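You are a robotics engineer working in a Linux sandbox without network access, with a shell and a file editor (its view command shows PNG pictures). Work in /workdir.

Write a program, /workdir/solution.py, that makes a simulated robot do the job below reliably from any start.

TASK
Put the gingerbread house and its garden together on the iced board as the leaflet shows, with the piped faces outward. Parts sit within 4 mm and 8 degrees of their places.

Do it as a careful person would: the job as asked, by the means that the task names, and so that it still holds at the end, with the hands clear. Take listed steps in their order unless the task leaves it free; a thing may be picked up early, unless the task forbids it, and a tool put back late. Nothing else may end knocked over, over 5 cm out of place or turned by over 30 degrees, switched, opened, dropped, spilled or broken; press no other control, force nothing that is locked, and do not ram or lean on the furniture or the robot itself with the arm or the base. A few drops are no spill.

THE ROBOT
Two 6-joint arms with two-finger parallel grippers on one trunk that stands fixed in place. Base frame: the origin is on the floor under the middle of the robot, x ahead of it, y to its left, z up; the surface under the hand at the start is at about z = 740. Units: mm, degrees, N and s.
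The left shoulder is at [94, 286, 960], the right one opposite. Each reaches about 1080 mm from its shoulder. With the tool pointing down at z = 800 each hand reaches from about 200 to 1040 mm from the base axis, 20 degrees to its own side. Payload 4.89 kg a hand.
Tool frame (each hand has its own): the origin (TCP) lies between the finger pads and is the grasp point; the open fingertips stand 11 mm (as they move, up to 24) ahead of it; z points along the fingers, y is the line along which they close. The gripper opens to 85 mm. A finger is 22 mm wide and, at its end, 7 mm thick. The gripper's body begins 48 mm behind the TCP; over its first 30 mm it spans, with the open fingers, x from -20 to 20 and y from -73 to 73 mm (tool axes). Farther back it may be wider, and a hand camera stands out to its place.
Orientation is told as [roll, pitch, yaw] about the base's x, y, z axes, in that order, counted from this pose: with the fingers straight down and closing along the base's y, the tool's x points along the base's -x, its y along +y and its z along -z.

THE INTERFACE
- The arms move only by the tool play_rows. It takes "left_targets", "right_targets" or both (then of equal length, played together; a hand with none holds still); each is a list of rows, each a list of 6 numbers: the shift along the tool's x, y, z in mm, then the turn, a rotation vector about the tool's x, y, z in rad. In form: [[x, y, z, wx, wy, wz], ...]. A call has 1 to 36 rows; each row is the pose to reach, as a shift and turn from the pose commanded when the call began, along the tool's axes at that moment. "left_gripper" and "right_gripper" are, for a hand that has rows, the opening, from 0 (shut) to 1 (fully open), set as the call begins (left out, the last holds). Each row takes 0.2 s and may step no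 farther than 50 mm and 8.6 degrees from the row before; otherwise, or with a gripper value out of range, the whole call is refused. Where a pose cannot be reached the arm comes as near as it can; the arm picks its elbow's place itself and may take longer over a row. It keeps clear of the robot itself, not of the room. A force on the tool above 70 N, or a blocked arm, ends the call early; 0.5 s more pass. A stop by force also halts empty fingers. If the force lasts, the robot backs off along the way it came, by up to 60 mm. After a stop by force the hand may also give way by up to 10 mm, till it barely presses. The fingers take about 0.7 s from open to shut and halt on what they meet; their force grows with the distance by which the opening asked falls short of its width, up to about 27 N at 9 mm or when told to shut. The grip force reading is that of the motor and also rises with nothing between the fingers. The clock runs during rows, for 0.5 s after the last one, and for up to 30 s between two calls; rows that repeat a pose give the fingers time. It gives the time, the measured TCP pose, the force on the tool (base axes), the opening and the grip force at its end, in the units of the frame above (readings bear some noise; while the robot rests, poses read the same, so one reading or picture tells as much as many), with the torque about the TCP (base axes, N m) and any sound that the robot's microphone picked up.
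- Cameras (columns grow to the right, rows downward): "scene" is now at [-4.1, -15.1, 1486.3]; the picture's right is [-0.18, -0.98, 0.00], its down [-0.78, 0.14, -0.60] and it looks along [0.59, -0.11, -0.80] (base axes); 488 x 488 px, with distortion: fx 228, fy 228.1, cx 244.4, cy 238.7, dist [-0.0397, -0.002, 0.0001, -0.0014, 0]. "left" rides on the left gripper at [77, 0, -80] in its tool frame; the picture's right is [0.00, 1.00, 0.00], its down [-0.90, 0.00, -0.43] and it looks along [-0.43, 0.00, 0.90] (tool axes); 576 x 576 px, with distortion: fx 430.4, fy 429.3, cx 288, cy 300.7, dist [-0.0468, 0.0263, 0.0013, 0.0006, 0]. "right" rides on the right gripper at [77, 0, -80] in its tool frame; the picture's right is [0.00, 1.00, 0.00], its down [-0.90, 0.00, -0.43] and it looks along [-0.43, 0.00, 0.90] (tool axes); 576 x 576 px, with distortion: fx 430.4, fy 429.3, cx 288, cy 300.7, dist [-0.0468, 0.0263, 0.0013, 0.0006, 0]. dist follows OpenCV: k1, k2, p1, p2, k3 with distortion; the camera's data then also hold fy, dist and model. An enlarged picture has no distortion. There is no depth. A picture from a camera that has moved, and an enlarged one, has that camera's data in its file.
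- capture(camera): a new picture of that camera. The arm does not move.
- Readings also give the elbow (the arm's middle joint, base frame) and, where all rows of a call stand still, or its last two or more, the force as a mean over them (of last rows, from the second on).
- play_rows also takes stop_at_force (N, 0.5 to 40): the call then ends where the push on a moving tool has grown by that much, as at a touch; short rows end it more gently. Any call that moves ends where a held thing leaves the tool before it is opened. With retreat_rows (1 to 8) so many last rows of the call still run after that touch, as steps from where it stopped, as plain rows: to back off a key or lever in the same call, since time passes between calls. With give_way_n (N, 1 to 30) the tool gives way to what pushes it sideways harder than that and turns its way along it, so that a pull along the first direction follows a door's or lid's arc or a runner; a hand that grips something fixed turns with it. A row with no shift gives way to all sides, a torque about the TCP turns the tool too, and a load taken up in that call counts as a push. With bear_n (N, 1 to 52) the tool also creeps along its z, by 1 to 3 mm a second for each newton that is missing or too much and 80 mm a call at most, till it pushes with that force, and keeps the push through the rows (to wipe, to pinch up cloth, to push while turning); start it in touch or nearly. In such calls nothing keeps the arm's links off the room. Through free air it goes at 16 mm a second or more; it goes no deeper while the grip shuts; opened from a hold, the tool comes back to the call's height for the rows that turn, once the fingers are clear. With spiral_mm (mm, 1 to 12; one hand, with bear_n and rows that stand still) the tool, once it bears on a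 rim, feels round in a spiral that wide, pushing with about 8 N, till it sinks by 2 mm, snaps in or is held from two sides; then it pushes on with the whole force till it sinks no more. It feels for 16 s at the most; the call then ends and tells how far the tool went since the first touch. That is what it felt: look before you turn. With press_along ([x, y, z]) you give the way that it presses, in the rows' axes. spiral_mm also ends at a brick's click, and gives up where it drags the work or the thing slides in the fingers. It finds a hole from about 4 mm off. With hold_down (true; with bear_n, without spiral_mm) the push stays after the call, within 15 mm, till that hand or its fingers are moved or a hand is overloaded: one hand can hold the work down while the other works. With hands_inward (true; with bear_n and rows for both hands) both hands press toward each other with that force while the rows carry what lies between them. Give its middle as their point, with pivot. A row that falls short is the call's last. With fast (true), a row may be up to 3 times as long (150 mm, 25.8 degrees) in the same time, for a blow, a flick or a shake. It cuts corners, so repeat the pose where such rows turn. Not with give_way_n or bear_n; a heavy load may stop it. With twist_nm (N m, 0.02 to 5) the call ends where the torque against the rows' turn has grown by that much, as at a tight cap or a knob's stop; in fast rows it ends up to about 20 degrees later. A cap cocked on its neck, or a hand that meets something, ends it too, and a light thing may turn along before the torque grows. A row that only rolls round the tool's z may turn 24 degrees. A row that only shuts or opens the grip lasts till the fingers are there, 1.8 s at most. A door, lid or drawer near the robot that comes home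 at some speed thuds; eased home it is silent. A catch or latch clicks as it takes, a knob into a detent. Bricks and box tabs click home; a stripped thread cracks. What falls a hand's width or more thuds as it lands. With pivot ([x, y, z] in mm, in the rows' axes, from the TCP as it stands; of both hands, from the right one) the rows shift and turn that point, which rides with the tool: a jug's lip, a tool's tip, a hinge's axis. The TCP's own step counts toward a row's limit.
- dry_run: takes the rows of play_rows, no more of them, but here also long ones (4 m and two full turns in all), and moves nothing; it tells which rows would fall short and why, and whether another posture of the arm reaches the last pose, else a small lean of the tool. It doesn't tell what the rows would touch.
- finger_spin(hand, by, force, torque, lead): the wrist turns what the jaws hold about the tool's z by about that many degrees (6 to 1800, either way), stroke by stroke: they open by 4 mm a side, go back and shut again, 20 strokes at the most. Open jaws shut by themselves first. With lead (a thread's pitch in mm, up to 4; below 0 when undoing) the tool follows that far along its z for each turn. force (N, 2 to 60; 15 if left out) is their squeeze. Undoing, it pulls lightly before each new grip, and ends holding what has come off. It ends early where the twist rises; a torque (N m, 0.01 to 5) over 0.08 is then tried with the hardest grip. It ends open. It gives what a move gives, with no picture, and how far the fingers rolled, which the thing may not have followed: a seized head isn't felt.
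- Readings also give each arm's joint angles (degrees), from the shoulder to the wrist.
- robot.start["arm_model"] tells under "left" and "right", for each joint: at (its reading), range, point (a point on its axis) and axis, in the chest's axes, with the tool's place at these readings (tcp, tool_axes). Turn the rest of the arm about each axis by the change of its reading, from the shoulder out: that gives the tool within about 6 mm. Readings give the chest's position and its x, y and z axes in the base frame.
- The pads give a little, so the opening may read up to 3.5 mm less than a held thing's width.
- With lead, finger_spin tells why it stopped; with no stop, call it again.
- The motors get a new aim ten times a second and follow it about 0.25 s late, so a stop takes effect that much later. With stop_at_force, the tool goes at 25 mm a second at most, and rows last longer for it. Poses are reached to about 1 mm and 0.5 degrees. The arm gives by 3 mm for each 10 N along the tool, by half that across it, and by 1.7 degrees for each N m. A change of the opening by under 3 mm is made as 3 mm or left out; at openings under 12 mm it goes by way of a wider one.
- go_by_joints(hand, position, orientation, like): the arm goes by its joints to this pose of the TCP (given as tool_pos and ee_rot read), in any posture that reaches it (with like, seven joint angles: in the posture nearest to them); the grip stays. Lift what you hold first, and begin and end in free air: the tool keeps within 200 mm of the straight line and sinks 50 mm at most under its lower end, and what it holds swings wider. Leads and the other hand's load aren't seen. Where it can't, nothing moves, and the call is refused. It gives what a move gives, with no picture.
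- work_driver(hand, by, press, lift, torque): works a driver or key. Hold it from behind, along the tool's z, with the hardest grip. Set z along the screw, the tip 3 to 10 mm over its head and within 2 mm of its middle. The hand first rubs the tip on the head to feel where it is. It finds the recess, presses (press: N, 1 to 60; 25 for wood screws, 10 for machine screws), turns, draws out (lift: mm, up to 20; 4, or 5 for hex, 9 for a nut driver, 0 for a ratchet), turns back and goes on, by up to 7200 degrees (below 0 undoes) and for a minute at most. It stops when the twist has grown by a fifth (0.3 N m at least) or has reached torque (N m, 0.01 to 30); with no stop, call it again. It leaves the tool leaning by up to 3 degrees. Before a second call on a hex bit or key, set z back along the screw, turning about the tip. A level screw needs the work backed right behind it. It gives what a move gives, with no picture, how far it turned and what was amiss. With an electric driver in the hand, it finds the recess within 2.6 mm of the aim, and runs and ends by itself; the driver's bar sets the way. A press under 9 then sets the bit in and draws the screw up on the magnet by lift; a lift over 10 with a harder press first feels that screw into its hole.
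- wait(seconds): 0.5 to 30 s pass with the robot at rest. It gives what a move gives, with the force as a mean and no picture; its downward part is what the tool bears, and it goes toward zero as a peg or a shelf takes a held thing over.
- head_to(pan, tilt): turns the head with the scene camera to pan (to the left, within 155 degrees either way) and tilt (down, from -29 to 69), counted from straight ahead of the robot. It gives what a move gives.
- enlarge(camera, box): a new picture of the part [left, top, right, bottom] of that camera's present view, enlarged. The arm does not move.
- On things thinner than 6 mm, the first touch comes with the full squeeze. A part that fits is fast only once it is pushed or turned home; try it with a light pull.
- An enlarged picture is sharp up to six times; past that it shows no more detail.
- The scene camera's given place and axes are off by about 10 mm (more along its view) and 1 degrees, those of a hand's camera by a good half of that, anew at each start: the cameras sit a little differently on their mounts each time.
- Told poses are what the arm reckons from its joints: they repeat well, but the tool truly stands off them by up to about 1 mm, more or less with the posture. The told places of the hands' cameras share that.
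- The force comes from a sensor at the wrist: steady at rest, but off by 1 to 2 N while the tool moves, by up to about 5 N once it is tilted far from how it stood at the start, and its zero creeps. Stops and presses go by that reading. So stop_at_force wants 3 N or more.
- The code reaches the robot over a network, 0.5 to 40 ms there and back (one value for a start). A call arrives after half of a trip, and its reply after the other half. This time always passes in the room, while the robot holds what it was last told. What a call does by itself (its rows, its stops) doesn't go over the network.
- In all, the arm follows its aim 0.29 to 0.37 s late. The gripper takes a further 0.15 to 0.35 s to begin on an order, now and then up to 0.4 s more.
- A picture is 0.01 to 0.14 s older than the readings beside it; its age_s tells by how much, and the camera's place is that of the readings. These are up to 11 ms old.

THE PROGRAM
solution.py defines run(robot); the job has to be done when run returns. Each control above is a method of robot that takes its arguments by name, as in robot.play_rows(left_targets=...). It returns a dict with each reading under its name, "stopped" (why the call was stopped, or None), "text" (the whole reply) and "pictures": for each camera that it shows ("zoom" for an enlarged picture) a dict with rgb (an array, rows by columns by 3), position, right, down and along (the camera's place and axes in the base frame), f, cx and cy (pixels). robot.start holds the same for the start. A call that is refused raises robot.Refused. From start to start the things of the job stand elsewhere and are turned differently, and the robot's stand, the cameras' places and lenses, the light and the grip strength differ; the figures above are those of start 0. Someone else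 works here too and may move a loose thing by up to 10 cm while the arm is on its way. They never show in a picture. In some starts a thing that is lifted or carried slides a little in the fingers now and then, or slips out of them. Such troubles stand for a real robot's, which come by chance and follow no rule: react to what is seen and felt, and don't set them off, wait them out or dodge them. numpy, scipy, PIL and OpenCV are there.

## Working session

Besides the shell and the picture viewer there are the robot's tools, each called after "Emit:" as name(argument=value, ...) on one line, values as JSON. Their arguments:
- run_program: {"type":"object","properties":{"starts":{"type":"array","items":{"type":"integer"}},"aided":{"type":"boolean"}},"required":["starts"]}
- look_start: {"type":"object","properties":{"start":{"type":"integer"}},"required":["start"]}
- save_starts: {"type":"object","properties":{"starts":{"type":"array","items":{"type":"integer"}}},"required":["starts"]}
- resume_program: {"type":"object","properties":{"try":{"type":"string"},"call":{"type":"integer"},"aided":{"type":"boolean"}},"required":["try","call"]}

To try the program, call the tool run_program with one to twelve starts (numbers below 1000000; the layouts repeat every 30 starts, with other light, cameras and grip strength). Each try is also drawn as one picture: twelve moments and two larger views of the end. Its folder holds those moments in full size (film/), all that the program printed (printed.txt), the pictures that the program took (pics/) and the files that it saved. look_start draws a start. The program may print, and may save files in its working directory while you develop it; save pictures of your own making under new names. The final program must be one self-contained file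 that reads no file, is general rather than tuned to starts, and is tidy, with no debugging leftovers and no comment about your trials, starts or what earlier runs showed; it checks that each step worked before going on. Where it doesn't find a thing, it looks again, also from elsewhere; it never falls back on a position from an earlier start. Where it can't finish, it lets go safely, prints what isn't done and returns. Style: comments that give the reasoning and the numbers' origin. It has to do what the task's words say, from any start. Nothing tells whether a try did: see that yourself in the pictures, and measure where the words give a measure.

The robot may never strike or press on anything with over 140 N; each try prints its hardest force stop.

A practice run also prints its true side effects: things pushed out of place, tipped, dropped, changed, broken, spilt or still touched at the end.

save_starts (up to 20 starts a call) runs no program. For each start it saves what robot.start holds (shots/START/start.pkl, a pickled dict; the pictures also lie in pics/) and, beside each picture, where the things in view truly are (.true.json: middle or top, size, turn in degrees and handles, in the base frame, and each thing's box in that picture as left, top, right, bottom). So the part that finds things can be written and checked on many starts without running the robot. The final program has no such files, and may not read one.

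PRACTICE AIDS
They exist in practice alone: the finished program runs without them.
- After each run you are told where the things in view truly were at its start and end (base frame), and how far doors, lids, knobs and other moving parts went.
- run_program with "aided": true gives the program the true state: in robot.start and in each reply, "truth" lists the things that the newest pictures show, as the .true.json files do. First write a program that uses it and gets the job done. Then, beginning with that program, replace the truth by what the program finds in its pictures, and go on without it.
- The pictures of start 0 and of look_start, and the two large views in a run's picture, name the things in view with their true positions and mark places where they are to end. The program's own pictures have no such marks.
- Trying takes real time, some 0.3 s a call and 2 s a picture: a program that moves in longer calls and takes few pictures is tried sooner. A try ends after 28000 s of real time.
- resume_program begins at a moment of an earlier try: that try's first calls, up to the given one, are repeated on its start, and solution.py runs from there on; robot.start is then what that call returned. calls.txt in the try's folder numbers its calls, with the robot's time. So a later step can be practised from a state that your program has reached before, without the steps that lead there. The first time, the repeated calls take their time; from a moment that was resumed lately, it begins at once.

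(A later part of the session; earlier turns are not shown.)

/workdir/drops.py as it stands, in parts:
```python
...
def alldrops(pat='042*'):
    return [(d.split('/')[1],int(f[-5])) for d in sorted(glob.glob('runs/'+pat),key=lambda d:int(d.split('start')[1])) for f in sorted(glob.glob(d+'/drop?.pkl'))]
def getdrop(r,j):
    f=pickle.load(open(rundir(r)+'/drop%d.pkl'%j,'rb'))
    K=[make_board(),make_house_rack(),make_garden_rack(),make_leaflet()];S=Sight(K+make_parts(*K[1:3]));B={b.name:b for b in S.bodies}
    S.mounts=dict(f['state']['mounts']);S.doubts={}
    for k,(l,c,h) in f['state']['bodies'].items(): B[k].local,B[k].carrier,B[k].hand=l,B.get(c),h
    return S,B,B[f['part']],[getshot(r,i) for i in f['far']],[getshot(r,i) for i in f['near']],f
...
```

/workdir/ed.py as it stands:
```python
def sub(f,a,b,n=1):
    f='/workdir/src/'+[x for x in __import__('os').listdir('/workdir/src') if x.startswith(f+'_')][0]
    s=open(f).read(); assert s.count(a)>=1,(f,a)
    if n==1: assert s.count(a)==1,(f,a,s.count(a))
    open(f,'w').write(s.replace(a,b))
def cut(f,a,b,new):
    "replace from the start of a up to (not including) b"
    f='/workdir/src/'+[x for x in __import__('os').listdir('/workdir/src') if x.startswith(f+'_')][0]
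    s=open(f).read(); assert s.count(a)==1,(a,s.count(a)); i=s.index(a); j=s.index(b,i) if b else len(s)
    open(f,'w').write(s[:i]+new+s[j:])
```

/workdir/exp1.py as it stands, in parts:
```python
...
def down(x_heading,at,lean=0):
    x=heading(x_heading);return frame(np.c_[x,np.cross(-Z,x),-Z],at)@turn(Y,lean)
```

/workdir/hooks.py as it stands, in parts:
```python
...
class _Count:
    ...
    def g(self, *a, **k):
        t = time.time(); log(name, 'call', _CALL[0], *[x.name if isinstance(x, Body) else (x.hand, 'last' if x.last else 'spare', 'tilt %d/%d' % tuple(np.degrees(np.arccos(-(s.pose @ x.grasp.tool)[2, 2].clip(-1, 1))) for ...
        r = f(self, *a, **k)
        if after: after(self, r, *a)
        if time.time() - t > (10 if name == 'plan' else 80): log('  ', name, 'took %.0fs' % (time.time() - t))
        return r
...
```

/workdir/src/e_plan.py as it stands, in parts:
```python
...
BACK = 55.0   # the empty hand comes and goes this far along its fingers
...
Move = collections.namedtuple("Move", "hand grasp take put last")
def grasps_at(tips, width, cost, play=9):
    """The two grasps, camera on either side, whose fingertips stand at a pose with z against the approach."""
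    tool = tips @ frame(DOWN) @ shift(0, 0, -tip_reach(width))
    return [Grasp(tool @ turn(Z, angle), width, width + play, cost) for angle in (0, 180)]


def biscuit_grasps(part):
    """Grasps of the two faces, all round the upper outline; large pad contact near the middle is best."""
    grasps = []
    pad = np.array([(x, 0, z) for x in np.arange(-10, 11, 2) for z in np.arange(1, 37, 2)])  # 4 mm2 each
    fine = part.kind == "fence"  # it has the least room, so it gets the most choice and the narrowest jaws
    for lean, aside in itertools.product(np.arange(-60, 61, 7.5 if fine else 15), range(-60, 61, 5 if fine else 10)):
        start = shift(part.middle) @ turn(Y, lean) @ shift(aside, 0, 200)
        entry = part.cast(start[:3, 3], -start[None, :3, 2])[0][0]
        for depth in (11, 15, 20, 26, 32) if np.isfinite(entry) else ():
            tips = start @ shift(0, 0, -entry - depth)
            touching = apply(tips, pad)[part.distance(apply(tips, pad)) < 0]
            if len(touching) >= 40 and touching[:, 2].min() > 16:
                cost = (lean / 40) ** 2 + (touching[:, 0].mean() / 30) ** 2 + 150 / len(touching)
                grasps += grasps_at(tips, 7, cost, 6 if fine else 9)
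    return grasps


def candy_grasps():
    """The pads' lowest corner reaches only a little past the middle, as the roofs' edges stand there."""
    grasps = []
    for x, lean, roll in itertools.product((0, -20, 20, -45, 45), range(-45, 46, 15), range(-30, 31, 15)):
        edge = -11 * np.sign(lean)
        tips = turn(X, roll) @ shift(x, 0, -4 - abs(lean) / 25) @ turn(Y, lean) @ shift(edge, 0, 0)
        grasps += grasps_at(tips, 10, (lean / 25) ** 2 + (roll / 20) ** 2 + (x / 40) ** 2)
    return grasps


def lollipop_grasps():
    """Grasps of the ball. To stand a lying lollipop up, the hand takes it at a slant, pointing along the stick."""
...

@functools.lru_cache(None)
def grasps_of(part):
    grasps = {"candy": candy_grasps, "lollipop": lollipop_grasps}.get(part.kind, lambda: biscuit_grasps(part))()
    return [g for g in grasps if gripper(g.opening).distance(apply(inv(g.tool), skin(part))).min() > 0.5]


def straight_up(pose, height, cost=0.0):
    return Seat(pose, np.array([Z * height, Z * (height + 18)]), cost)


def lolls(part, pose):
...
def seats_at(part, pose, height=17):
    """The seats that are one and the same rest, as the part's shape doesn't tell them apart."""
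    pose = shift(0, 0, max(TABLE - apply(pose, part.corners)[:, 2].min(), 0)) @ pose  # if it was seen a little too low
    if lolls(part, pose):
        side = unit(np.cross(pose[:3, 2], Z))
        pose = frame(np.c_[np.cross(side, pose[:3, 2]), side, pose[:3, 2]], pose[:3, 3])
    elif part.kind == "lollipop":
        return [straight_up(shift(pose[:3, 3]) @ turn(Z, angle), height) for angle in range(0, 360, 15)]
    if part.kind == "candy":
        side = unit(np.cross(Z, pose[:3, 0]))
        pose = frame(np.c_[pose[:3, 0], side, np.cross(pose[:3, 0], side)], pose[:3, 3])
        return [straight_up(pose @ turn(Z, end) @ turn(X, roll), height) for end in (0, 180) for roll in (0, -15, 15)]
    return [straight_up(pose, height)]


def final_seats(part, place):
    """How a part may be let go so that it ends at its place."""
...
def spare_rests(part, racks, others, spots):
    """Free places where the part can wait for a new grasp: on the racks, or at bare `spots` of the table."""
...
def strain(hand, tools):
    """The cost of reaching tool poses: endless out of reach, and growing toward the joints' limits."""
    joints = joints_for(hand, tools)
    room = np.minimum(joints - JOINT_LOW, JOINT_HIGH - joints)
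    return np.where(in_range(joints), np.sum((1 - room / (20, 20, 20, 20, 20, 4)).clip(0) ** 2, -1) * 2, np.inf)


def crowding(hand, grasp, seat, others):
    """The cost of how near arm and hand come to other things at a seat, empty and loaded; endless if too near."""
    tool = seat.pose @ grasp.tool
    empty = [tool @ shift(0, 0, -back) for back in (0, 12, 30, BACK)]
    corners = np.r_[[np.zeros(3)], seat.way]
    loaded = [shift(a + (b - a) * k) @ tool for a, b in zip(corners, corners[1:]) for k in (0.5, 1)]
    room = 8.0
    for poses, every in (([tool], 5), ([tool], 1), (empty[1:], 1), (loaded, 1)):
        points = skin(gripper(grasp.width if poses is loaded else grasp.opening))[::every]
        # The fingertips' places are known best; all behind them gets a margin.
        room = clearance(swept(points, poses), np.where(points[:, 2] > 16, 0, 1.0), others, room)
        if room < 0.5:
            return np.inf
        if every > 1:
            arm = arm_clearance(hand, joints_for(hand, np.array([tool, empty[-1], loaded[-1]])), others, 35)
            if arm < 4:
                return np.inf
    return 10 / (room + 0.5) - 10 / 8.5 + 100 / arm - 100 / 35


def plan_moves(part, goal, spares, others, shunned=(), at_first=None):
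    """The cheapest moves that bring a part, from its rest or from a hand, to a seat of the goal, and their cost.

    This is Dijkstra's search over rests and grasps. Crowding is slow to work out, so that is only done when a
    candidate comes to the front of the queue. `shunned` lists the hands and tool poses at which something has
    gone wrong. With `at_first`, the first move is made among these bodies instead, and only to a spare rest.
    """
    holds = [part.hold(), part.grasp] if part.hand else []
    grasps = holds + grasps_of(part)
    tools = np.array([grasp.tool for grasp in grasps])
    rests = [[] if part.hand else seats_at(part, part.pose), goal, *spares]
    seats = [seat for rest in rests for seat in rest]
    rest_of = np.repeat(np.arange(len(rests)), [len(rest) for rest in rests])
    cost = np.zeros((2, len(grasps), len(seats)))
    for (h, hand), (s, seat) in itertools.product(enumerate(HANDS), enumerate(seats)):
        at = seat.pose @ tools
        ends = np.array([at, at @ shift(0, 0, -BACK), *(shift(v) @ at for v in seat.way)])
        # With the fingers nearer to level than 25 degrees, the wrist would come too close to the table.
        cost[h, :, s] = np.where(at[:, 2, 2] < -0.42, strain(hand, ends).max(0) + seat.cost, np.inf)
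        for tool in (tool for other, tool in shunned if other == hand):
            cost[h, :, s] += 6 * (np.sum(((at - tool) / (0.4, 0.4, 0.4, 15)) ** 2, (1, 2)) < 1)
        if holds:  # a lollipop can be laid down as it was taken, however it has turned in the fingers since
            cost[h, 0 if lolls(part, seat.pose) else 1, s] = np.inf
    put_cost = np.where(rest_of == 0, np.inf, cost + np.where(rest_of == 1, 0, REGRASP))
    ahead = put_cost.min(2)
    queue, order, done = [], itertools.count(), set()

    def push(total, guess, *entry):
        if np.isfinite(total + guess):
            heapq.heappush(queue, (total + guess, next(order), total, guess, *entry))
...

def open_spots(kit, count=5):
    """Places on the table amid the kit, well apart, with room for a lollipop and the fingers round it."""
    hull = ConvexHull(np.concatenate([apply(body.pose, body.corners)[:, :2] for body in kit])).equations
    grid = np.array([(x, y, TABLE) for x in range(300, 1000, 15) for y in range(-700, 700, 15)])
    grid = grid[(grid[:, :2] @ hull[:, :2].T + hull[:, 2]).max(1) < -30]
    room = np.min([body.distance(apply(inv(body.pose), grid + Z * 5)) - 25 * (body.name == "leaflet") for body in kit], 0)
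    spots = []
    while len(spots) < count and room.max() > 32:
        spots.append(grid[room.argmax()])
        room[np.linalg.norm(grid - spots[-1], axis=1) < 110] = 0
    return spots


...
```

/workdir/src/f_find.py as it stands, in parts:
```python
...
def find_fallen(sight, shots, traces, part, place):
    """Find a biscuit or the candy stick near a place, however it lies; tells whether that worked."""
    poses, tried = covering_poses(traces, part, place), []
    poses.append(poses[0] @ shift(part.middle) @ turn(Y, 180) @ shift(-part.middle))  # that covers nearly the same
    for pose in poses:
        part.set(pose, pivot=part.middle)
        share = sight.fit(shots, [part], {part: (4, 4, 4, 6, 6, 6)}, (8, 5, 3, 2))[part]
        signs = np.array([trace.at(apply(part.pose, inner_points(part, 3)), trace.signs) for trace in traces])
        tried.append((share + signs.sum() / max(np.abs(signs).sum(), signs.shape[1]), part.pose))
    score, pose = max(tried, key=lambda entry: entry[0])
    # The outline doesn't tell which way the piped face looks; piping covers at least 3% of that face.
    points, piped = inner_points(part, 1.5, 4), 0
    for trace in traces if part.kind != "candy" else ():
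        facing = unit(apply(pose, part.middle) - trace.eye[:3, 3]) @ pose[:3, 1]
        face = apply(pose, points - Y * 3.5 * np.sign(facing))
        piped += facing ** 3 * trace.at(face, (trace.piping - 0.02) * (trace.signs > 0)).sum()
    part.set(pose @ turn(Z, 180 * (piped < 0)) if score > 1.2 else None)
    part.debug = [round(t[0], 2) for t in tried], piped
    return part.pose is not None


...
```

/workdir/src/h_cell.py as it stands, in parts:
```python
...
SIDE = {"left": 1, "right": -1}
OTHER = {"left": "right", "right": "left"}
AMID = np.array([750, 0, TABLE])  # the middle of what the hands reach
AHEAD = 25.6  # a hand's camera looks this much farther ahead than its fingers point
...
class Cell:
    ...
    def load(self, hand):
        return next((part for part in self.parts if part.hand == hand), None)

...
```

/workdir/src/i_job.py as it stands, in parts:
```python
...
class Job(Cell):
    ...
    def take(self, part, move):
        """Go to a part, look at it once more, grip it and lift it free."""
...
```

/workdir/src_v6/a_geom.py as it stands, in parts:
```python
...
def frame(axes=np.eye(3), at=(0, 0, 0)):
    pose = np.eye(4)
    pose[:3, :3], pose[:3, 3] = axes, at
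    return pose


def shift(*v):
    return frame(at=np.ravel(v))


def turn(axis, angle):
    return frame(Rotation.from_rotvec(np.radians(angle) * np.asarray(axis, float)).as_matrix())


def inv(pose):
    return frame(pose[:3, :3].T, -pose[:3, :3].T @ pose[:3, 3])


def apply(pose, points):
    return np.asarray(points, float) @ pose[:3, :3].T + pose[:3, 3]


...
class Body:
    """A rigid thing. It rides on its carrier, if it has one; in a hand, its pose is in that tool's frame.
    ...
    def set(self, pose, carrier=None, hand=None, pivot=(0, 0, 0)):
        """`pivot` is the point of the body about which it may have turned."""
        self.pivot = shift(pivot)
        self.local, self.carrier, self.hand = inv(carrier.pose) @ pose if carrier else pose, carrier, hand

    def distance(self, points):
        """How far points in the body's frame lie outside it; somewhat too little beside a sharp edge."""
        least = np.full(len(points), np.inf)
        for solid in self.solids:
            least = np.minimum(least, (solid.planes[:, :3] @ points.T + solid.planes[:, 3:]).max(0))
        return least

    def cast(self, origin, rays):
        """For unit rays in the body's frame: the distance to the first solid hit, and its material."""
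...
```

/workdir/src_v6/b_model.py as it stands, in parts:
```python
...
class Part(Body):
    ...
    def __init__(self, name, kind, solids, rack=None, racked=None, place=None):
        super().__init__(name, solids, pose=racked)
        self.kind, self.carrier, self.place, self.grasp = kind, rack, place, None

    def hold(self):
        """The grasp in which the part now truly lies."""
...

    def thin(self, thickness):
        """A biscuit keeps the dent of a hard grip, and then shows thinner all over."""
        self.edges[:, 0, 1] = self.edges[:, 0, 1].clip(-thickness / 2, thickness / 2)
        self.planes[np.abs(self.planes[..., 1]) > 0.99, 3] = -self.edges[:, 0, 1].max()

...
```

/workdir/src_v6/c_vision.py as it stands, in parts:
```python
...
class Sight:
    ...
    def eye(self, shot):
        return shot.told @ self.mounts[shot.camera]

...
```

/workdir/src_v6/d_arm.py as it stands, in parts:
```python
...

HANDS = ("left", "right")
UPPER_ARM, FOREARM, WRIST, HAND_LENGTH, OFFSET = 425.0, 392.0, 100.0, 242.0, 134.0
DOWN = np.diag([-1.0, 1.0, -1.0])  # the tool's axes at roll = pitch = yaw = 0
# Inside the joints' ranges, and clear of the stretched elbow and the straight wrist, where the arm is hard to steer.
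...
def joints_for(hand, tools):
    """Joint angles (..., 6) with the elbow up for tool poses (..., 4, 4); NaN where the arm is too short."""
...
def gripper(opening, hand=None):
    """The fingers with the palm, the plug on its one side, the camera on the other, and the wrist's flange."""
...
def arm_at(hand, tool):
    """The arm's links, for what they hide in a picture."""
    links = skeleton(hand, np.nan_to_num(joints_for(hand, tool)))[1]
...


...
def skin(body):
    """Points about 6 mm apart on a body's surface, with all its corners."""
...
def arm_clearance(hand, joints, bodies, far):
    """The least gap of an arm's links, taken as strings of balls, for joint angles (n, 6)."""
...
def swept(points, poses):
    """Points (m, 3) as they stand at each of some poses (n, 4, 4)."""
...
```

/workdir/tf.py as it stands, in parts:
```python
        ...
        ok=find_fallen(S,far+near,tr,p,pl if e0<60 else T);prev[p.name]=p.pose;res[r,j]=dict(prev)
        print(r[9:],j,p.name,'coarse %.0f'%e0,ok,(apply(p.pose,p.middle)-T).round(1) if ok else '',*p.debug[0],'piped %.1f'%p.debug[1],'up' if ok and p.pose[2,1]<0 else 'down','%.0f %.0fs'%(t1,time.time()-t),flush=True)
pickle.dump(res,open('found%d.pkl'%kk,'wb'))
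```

View /workdir/pics/a.png

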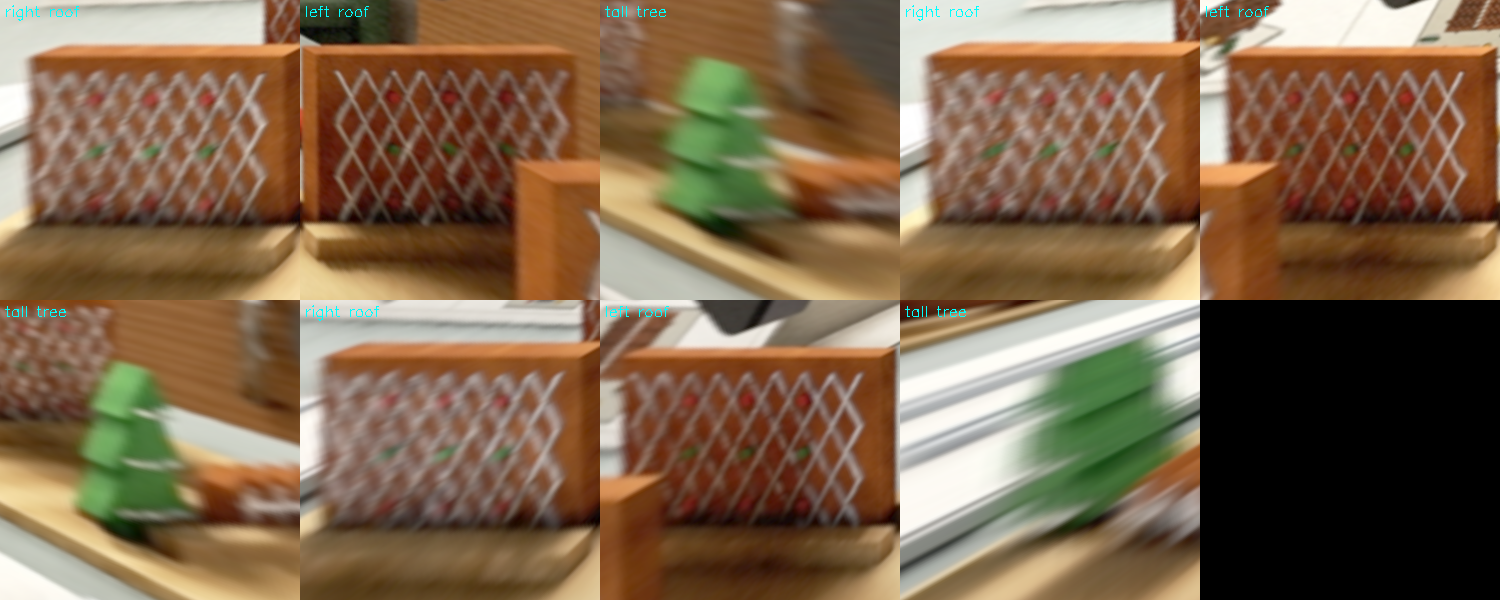

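```bash
cd /workdir && export OMP_NUM_THREADS=1 OPENBLAS_NUM_THREADS=1 && python3 - <<'E'
from ed import *
cut('e','def biscuit_grasps(part):','def candy_grasps','''def rims(part, leans, step):
    """Poses on a biscuit's outline from which -z leads into it, side by side for each lean of that way."""
    for lean, aside in itertools.product(leans, range(-60, 61, step)):
        start = shift(part.middle) @ turn(Y, lean) @ shift(aside, 0, 200)
        entry = part.cast(start[:3, 3], -start[None, :3, 2])[0][0]
        if np.isfinite(entry):
            yield lean, aside, start @ shift(0, 0, -entry)


def contact(part, tips):
    """The points of a pad that touch a biscuit's face; each stands for 4 mm2."""
    pad = apply(tips, np.mgrid[-10:11:2, 0:1, 1:37:2].reshape(3, -1).T)
    return pad[part.distance(pad) < 0]


def biscuit_grasps(part):
    """Grasps of the two faces, all round the upper outline; large pad contact near the middle is best."""
    grasps = []
    fine = part.kind == "fence"  # it has the least room, so it gets the most choice and the narrowest jaws
    for lean, _, rim in rims(part, np.arange(-60, 61, 7.5 if fine else 15), 5 if fine else 10):
        for tips in (rim @ shift(0, 0, -depth) for depth in (11, 15, 20, 26, 32)):
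            touching = contact(part, tips)
            if len(touching) >= 40 and touching[:, 2].min() > 16:
                cost = (lean / 40) ** 2 + (touching[:, 0].mean() / 30) ** 2 + 150 / len(touching)
                grasps += grasps_at(tips, 7, cost, 6 if fine else 9)
    return grasps


def rim_grasps(part):
    """For a fallen biscuit: grasps of the faces from any side.

    The hand can't come in level under an overhang. It comes at a slant, and the biscuit tips up as the jaws close.
    """
    grasps = []
    for _, aside, rim in rims(part, range(0, 360, 15), 10):
        for depth, slant in ((13, 0), (22, 0), (11, 15), (11, -15), (11, 28), (11, -28)):
            area, skew = len(contact(part, rim @ shift(0, 0, -depth))), depth * np.tan(np.radians(slant))
            if area >= 40:
                grasps += grasps_at(rim @ turn(X, slant) @ shift(0, -skew / 2, -depth), 7,
                                    (aside / 25) ** 2 + 150 / area + abs(slant) / 5, round(7 + abs(skew) / 2))
    return grasps


def edge_grasps(part):
    """For a fallen biscuit: grasps of two opposite edges, from above a face."""
    grasps = []
    for face, across, aside in itertools.product((90, -90), (0, 90), range(-40, 41, 4)):
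        start = shift(part.middle) @ turn(X, face) @ turn(Z, across) @ shift(aside, 0, 0)
        points = apply(inv(start), skin(part))
        inner, outer = (points[np.abs(points[:, 0]) < half, 1] for half in (5, 12))
        # The widest place has to be in the middle of the pads, or they would squeeze the biscuit out.
        if len(inner) and 15 < np.ptp(outer) < min(np.ptp(inner) + 0.1, 76):
            for lean, depth in itertools.product((0, 15, -15, 30, -30), (1.8, 5, 10)):
                tips = start @ shift(0, (outer.min() + outer.max()) / 2, abs(lean) / 20 - depth) @ turn(Y, lean)
                grasps += grasps_at(tips @ shift(-8 * np.sign(lean), 0, 0), np.ptp(outer).round(1),
                                    2 + (aside / 12) ** 2 + abs(lean) / 10 + 4 / depth + 40 / np.ptp(outer))
    return grasps


''')
cut('e','''@functools.lru_cache(None)
def grasps_of''','def straight_up','''@functools.lru_cache(None)
def grasps_of(part, fallen=False):
    if part.biscuit:
        grasps = rim_grasps(part) + edge_grasps(part) if fallen else biscuit_grasps(part)
    else:
        grasps = candy_grasps() if part.kind == "candy" else lollipop_grasps()
    return [g for g in grasps if gripper(g.opening).distance(apply(inv(g.tool), skin(part))).min() > 0.5]


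''')
sub('e','''    for x, lean, roll in itertools.product((0, -20, 20, -45, 45), range(-45, 46, 15), range(-30, 31, 15)):
        edge = -11 * np.sign(lean)
        tips = turn(X, roll) @ shift(x, 0, -4 - abs(lean) / 25) @ turn(Y, lean) @ shift(edge, 0, 0)
        grasps += grasps_at(tips, 10, (lean / 25) ** 2 + (roll / 20) ** 2 + (x / 40) ** 2)
''','''    for x, lean, roll in itertools.product((0, -20, 20, -45, 45), range(-45, 46, 15), range(-30, 31, 15)):
        for depth, cost in ((4 + abs(lean) / 25, 0), (2.5, 4)):  # the shallow ones take it from the ground
            tips = turn(X, roll) @ shift(x, 0, -depth) @ turn(Y, lean) @ shift(-11 * np.sign(lean), 0, 0)
            grasps += grasps_at(tips, 10, cost + (lean / 25) ** 2 + (roll / 20) ** 2 + (x / 40) ** 2)
''')
sub('b','''        self.kind, self.carrier, self.place, self.grasp = kind, rack, place, None
''','''        self.kind, self.carrier, self.place, self.grasp = kind, rack, place, None
        self.biscuit = kind not in ("candy", "lollipop")
''')
sub('b','''    def thin(self''','''    def upended(self, pose):
        return pose @ shift(self.middle) @ turn(Y, 180) @ shift(-self.middle)

    def thin(self''')
sub('f','poses[0] @ shift(part.middle) @ turn(Y, 180) @ shift(-part.middle))','part.upended(poses[0]))')
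sub('e','''    return [straight_up(pose, height)]


def final''','''    return [straight_up(same, height) for same in (pose, part.upended(pose))[:1 + (part.kind == "roof")]]


def final''')
sub('e','''    loaded = [shift(a + (b - a) * k) @ tool for a, b in zip(corners, corners[1:]) for k in (0.5, 1)]
''','''    loaded = [tool] + [shift(a + (b - a) * k) @ tool for a, b in zip(corners, corners[1:]) for k in (0.5, 1)]
''')
sub('e','''def open_spots(''','''def plan_handover(part, giver, held, others):
    """Where in the air a hand can offer a biscuit that it has in some grasp, and a good grasp for the other hand.

    Returns the giver's tool pose and that grasp, or None.
    """
    taker, rng = OTHER[giver], np.random.default_rng(0)
    poses = np.tile(np.eye(4), (3000, 1, 1))  # of the part, with its middle over the kit and higher than the leaflet
    poses[:, :3, :3] = Rotation.random(len(poses), rng).as_matrix()
    poses[:, :3, 3] = rng.uniform((560, -120, 1020), (760, 120, 1160), (len(poses), 3)) - poses[:, :3, :3] @ part.middle

    def effort(hand, tools):
        cost = np.maximum(strain(hand, tools), strain(hand, tools @ shift(0, 0, -2 * BACK)))
        return np.where(tools[:, 2, 2] < 0.1, cost, np.inf)

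    # A biscuit that stands out level from the fingers may swing down.
    lever = poses[:, :2, :3] @ (part.middle - apply(held.tool, (0, 0, 15)))
    offers = effort(giver, poses @ held.tool) + np.linalg.norm(lever, axis=1) / 15
    poses, offers = poses[offers < 5], offers[offers < 5]
    ranked = []
    for grasp in sorted(grasps_of(part), key=lambda grasp: grasp.cost):
        tool, points = inv(held.tool) @ grasp.tool, skin(gripper(grasp.opening))
        room = gripper(held.opening).distance(apply(tool, points)).min()
        if room > 3.5:
            apart = [shift(0, 0, back) @ tool for back in (15, 40)] + [tool @ shift(0, 0, -back) for back in (15, 40)]
            room = min(room, gripper(held.opening).distance(swept(points, apart).reshape(-1, 3)).min())
        if room > 3.5:
            costs = offers + effort(taker, poses @ grasp.tool) + grasp.cost + 20 / room
            ranked += [(costs[i], poses[i], grasp) for i in np.argsort(costs)[:8] if np.isfinite(costs[i])]
        if len(ranked) > 200:
            break
    for _, pose, grasp in sorted(ranked, key=lambda entry: entry[0]):
        tools = {giver: pose @ held.tool, taker: pose @ grasp.tool}
        limbs = {hand: [arm_at(hand, tool), Body("gripper", gripper(40).solids, pose=tool)] for hand, tool in tools.items()}
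        if all(arm_clearance(hand, joints_for(hand, np.array([tool, tool @ shift(0, 0, -2 * BACK)])),
                             others + limbs[OTHER[hand]], 45) >= 45 for hand, tool in tools.items()):
            return tools[giver], grasp
    return None


def plan_rescue(part, others, shunned):
    """A move that lifts a biscuit by whatever grasp will do, to hand it over; None if there is none."""
    if part.hand:
        return Move(part.hand, part.grasp, None, None, False)
    grasps, ranked = grasps_of(part, True), []
    tools, seats = np.array([grasp.tool for grasp in grasps]), seats_at(part, part.pose, 70)
    for hand in HANDS:
        costs = reach_costs(hand, tools, seats[0], shunned) + [grasp.cost for grasp in grasps]
        ranked += [(costs[g], hand, grasps[g]) for g in np.flatnonzero(np.isfinite(costs))]
    best, move = np.inf, None
    for cost, hand, grasp in sorted(ranked, key=lambda entry: entry[0]):
        cost += crowding(hand, grasp, seats[0], others) if cost < best else 0
        for seat in seats if cost < best else ():
            held = grasp._replace(tool=inv(seat.pose) @ seats[0].pose @ grasp.tool)
            if plan_handover(part, hand, held, others):
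                best, move = cost, Move(hand, held, seat, None, False)
                break
    return move


def open_spots(''')
sub('e','''def crowding(''','''def reach_costs(hand, tools, seat, shunned):
    """The costs of coming to a seat and leaving it, for tool poses in the part's frame.

    `shunned` lists the hands and tool poses at which something has gone wrong.
    """
    at = seat.pose @ tools
    costs = strain(hand, np.array([at, at @ shift(0, 0, -BACK), *(shift(v) @ at for v in seat.way)])).max(0) + seat.cost
    for tool in (tool for other, tool in shunned if other == hand):
        costs += 6 * (np.sum(((at - tool) / (0.4, 0.4, 0.4, 15)) ** 2, (1, 2)) < 1)
    return costs


def crowding(''')
cut('e','''        at = seat.pose @ tools
        ends = np''','''        if holds:  # a lollipop''','''        # With the fingers nearer to level than 25 degrees, the wrist would come too close to the table.
        cost[h, :, s] = np.where(tools[:, :, 2] @ seat.pose[2] < -0.42, reach_costs(hand, tools, seat, shunned), np.inf)
''')
sub('e','''    candidate comes to the front of the queue. `shunned` lists the hands and tool poses at which something has
    gone wrong. With `at_first`, the first move is made among these bodies instead, and only to a spare rest.''','''    candidate comes to the front of the queue. With `at_first`, the first move is made among these bodies instead,
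    and only to a spare rest.''')
sub('h','''OTHER = {"left": "right", "right": "left"}
''','')
sub('d','''HANDS = ("left", "right")
''','''HANDS = ("left", "right")
OTHER = {"left": "right", "right": "left"}
''')
E
cat > tr.py <<'E'
# tr.py k n : offline test of plans for the fallen parts
from drops import *
kk,nn=int(sys.argv[1]),int(sys.argv[2]);res={**pickle.load(open('found0.pkl','rb')),**pickle.load(open('found1.pkl','rb'))}
for r,j in alldrops()[kk::nn]:
    S,B,p,far,near,f=getdrop(r,j);t=time.time();K=S.bodies[:4];P=S.bodies[4:]
    p.set(res[r,j][p.name])
    for q in P[:P.index(p)]: q.set(K[0].pose@q.place if p.pose[2,3]<756 or K[0].distance(apply(inv(K[0].pose),p.pose[None,:3,3]))[0]>40 else None)
    others=[b for b in S.bodies if b is not p and b.pose is not None]
    c,mv=plan_moves(p,final_seats(p,K[0].pose@p.place),spare_rests(p,K[1:3],others,open_spots(K)),others);t1=time.time()-t;out='%.0f/%d'%(c,len(mv))
    if not mv and p.biscuit:
        m=plan_rescue(p,others,[])
        if m:
            T=m.take.pose@m.grasp.tool;h=plan_handover(p,m.hand,m.grasp,others)
            out+=' %s w%.0f slant %.0f tilt %.0f cost %.1f+%.1f; taker %.1f'%(m.hand,m.grasp.width,np.degrees(np.arccos(min(1,abs(m.grasp.tool[1,1])))),np.degrees(np.arccos(-T[2,2])),m.grasp.cost,crowding(m.hand,m.grasp,m.take,others),h[1].cost)
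        else: out+=' NONE'
    print(r[9:],j,p.name,out,'%.0f %.0fs'%(t1,time.time()-t),flush=True)
E
python3 tr.py 0 2 > o1.txt 2>&1 & python3 tr.py 1 2 > o2.txt 2>&1; wait; cat o1.txt o2.txt | sort -k3,4
```

```text
0 1 candy stick 3/1 1 1s
1 1 candy stick 4/1 2 2s
10 1 candy stick inf/0 2 2s
3 1 candy stick 11/1 2 2s
4 1 candy stick 0/1 0 0s
5 1 candy stick 6/1 2 2s
8 1 candy stick inf/0 1 1s
9 1 candy stick 10/1 1 1s
4 3 door gable inf/0 NONE 0 1s
5 3 door gable inf/0 right w7 slant 28 tilt 63 cost 13.3+1.2; taker 1.4 0 2s
7 2 door gable 1/1 0 0s
1 0 fence inf/0 left w56 slant 90 tilt 7 cost 5.0+1.8; taker 1.6 0 1s
10 0 fence inf/0 left w56 slant 90 tilt 1 cost 5.0+3.2; taker 1.6 0 1s
12 0 fence inf/0 left w56 slant 90 tilt 1 cost 3.2+0.9; taker 1.6 0 1s
2 0 fence inf/0 left w56 slant 90 tilt 7 cost 5.1+1.3; taker 1.6 0 1s
4 0 fence inf/0 left w56 slant 90 tilt 4 cost 5.1+1.4; taker 1.6 0 1s
5 0 fence inf/0 left w56 slant 90 tilt 3 cost 3.6+1.4; taker 1.8 0 1s
7 0 fence inf/0 left w56 slant 90 tilt 13 cost 6.5+0.9; taker 1.6 0 1s
8 0 fence inf/0 right w56 slant 90 tilt 7 cost 6.5+0.8; taker 1.6 0 1s
9 0 fence inf/0 left w36 slant 90 tilt 43 cost 5.5+0.3; taker 4.9 0 2s
0 2 left roof inf/0 right w7 slant 28 tilt 51 cost 8.0+0.0; taker 1.0 0 2s
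1 2 left roof inf/0 NONE 0 1s
12 1 left roof inf/0 left w7 slant 28 tilt 59 cost 8.1+0.8; taker 1.2 0 1s
2 1 left roof inf/0 NONE 0 1s
3 2 left roof inf/0 NONE 0 1s
4 2 left roof inf/0 left w7 slant 28 tilt 58 cost 10.6+4.5; taker 1.2 0 3s
5 2 left roof inf/0 right w7 slant 15 tilt 59 cost 5.5+2.6; taker 1.0 0 2s
8 2 left roof inf/0 left w7 slant 15 tilt 37 cost 5.5+0.0; taker 1.4 1 2s
9 2 left roof inf/0 left w7 slant 28 tilt 57 cost 8.2+0.4; taker 1.0 0 2s
1 3 left wall inf/0 right w70 slant 90 tilt 4 cost 5.1+0.8; taker 1.8 0 3s
2 2 left wall inf/0 right w70 slant 90 tilt 13 cost 3.5+0.0; taker 2.3 0 2s
3 3 left wall inf/0 right w7 slant 15 tilt 58 cost 5.7+4.0; taker 1.0 0 2s
10 2 right roof 5/1 1 1s
13 1 right roof inf/0 NONE 0 1s
0 3 right wall inf/0 right w70 slant 90 tilt 4 cost 4.9+3.2; taker 2.3 0 2s
12 2 right wall 1/1 0 0s
13 2 right wall inf/0 NONE 0 1s
8 3 right wall inf/0 right w70 slant 90 tilt 4 cost 5.9+0.2; taker 2.3 0 2s
9 3 right wall inf/0 right w70 slant 90 tilt 12 cost 4.9+1.1; taker 2.3 0 2s
13 0 short tree inf/0 right w7 slant 0 tilt 46 cost 1.3+0.0; taker 3.8 0 1s
0 0 tall tree 1/1 0 0s
3 0 tall tree 5/1 0 0s
10 3 window gable inf/0 NONE 0 1s
```

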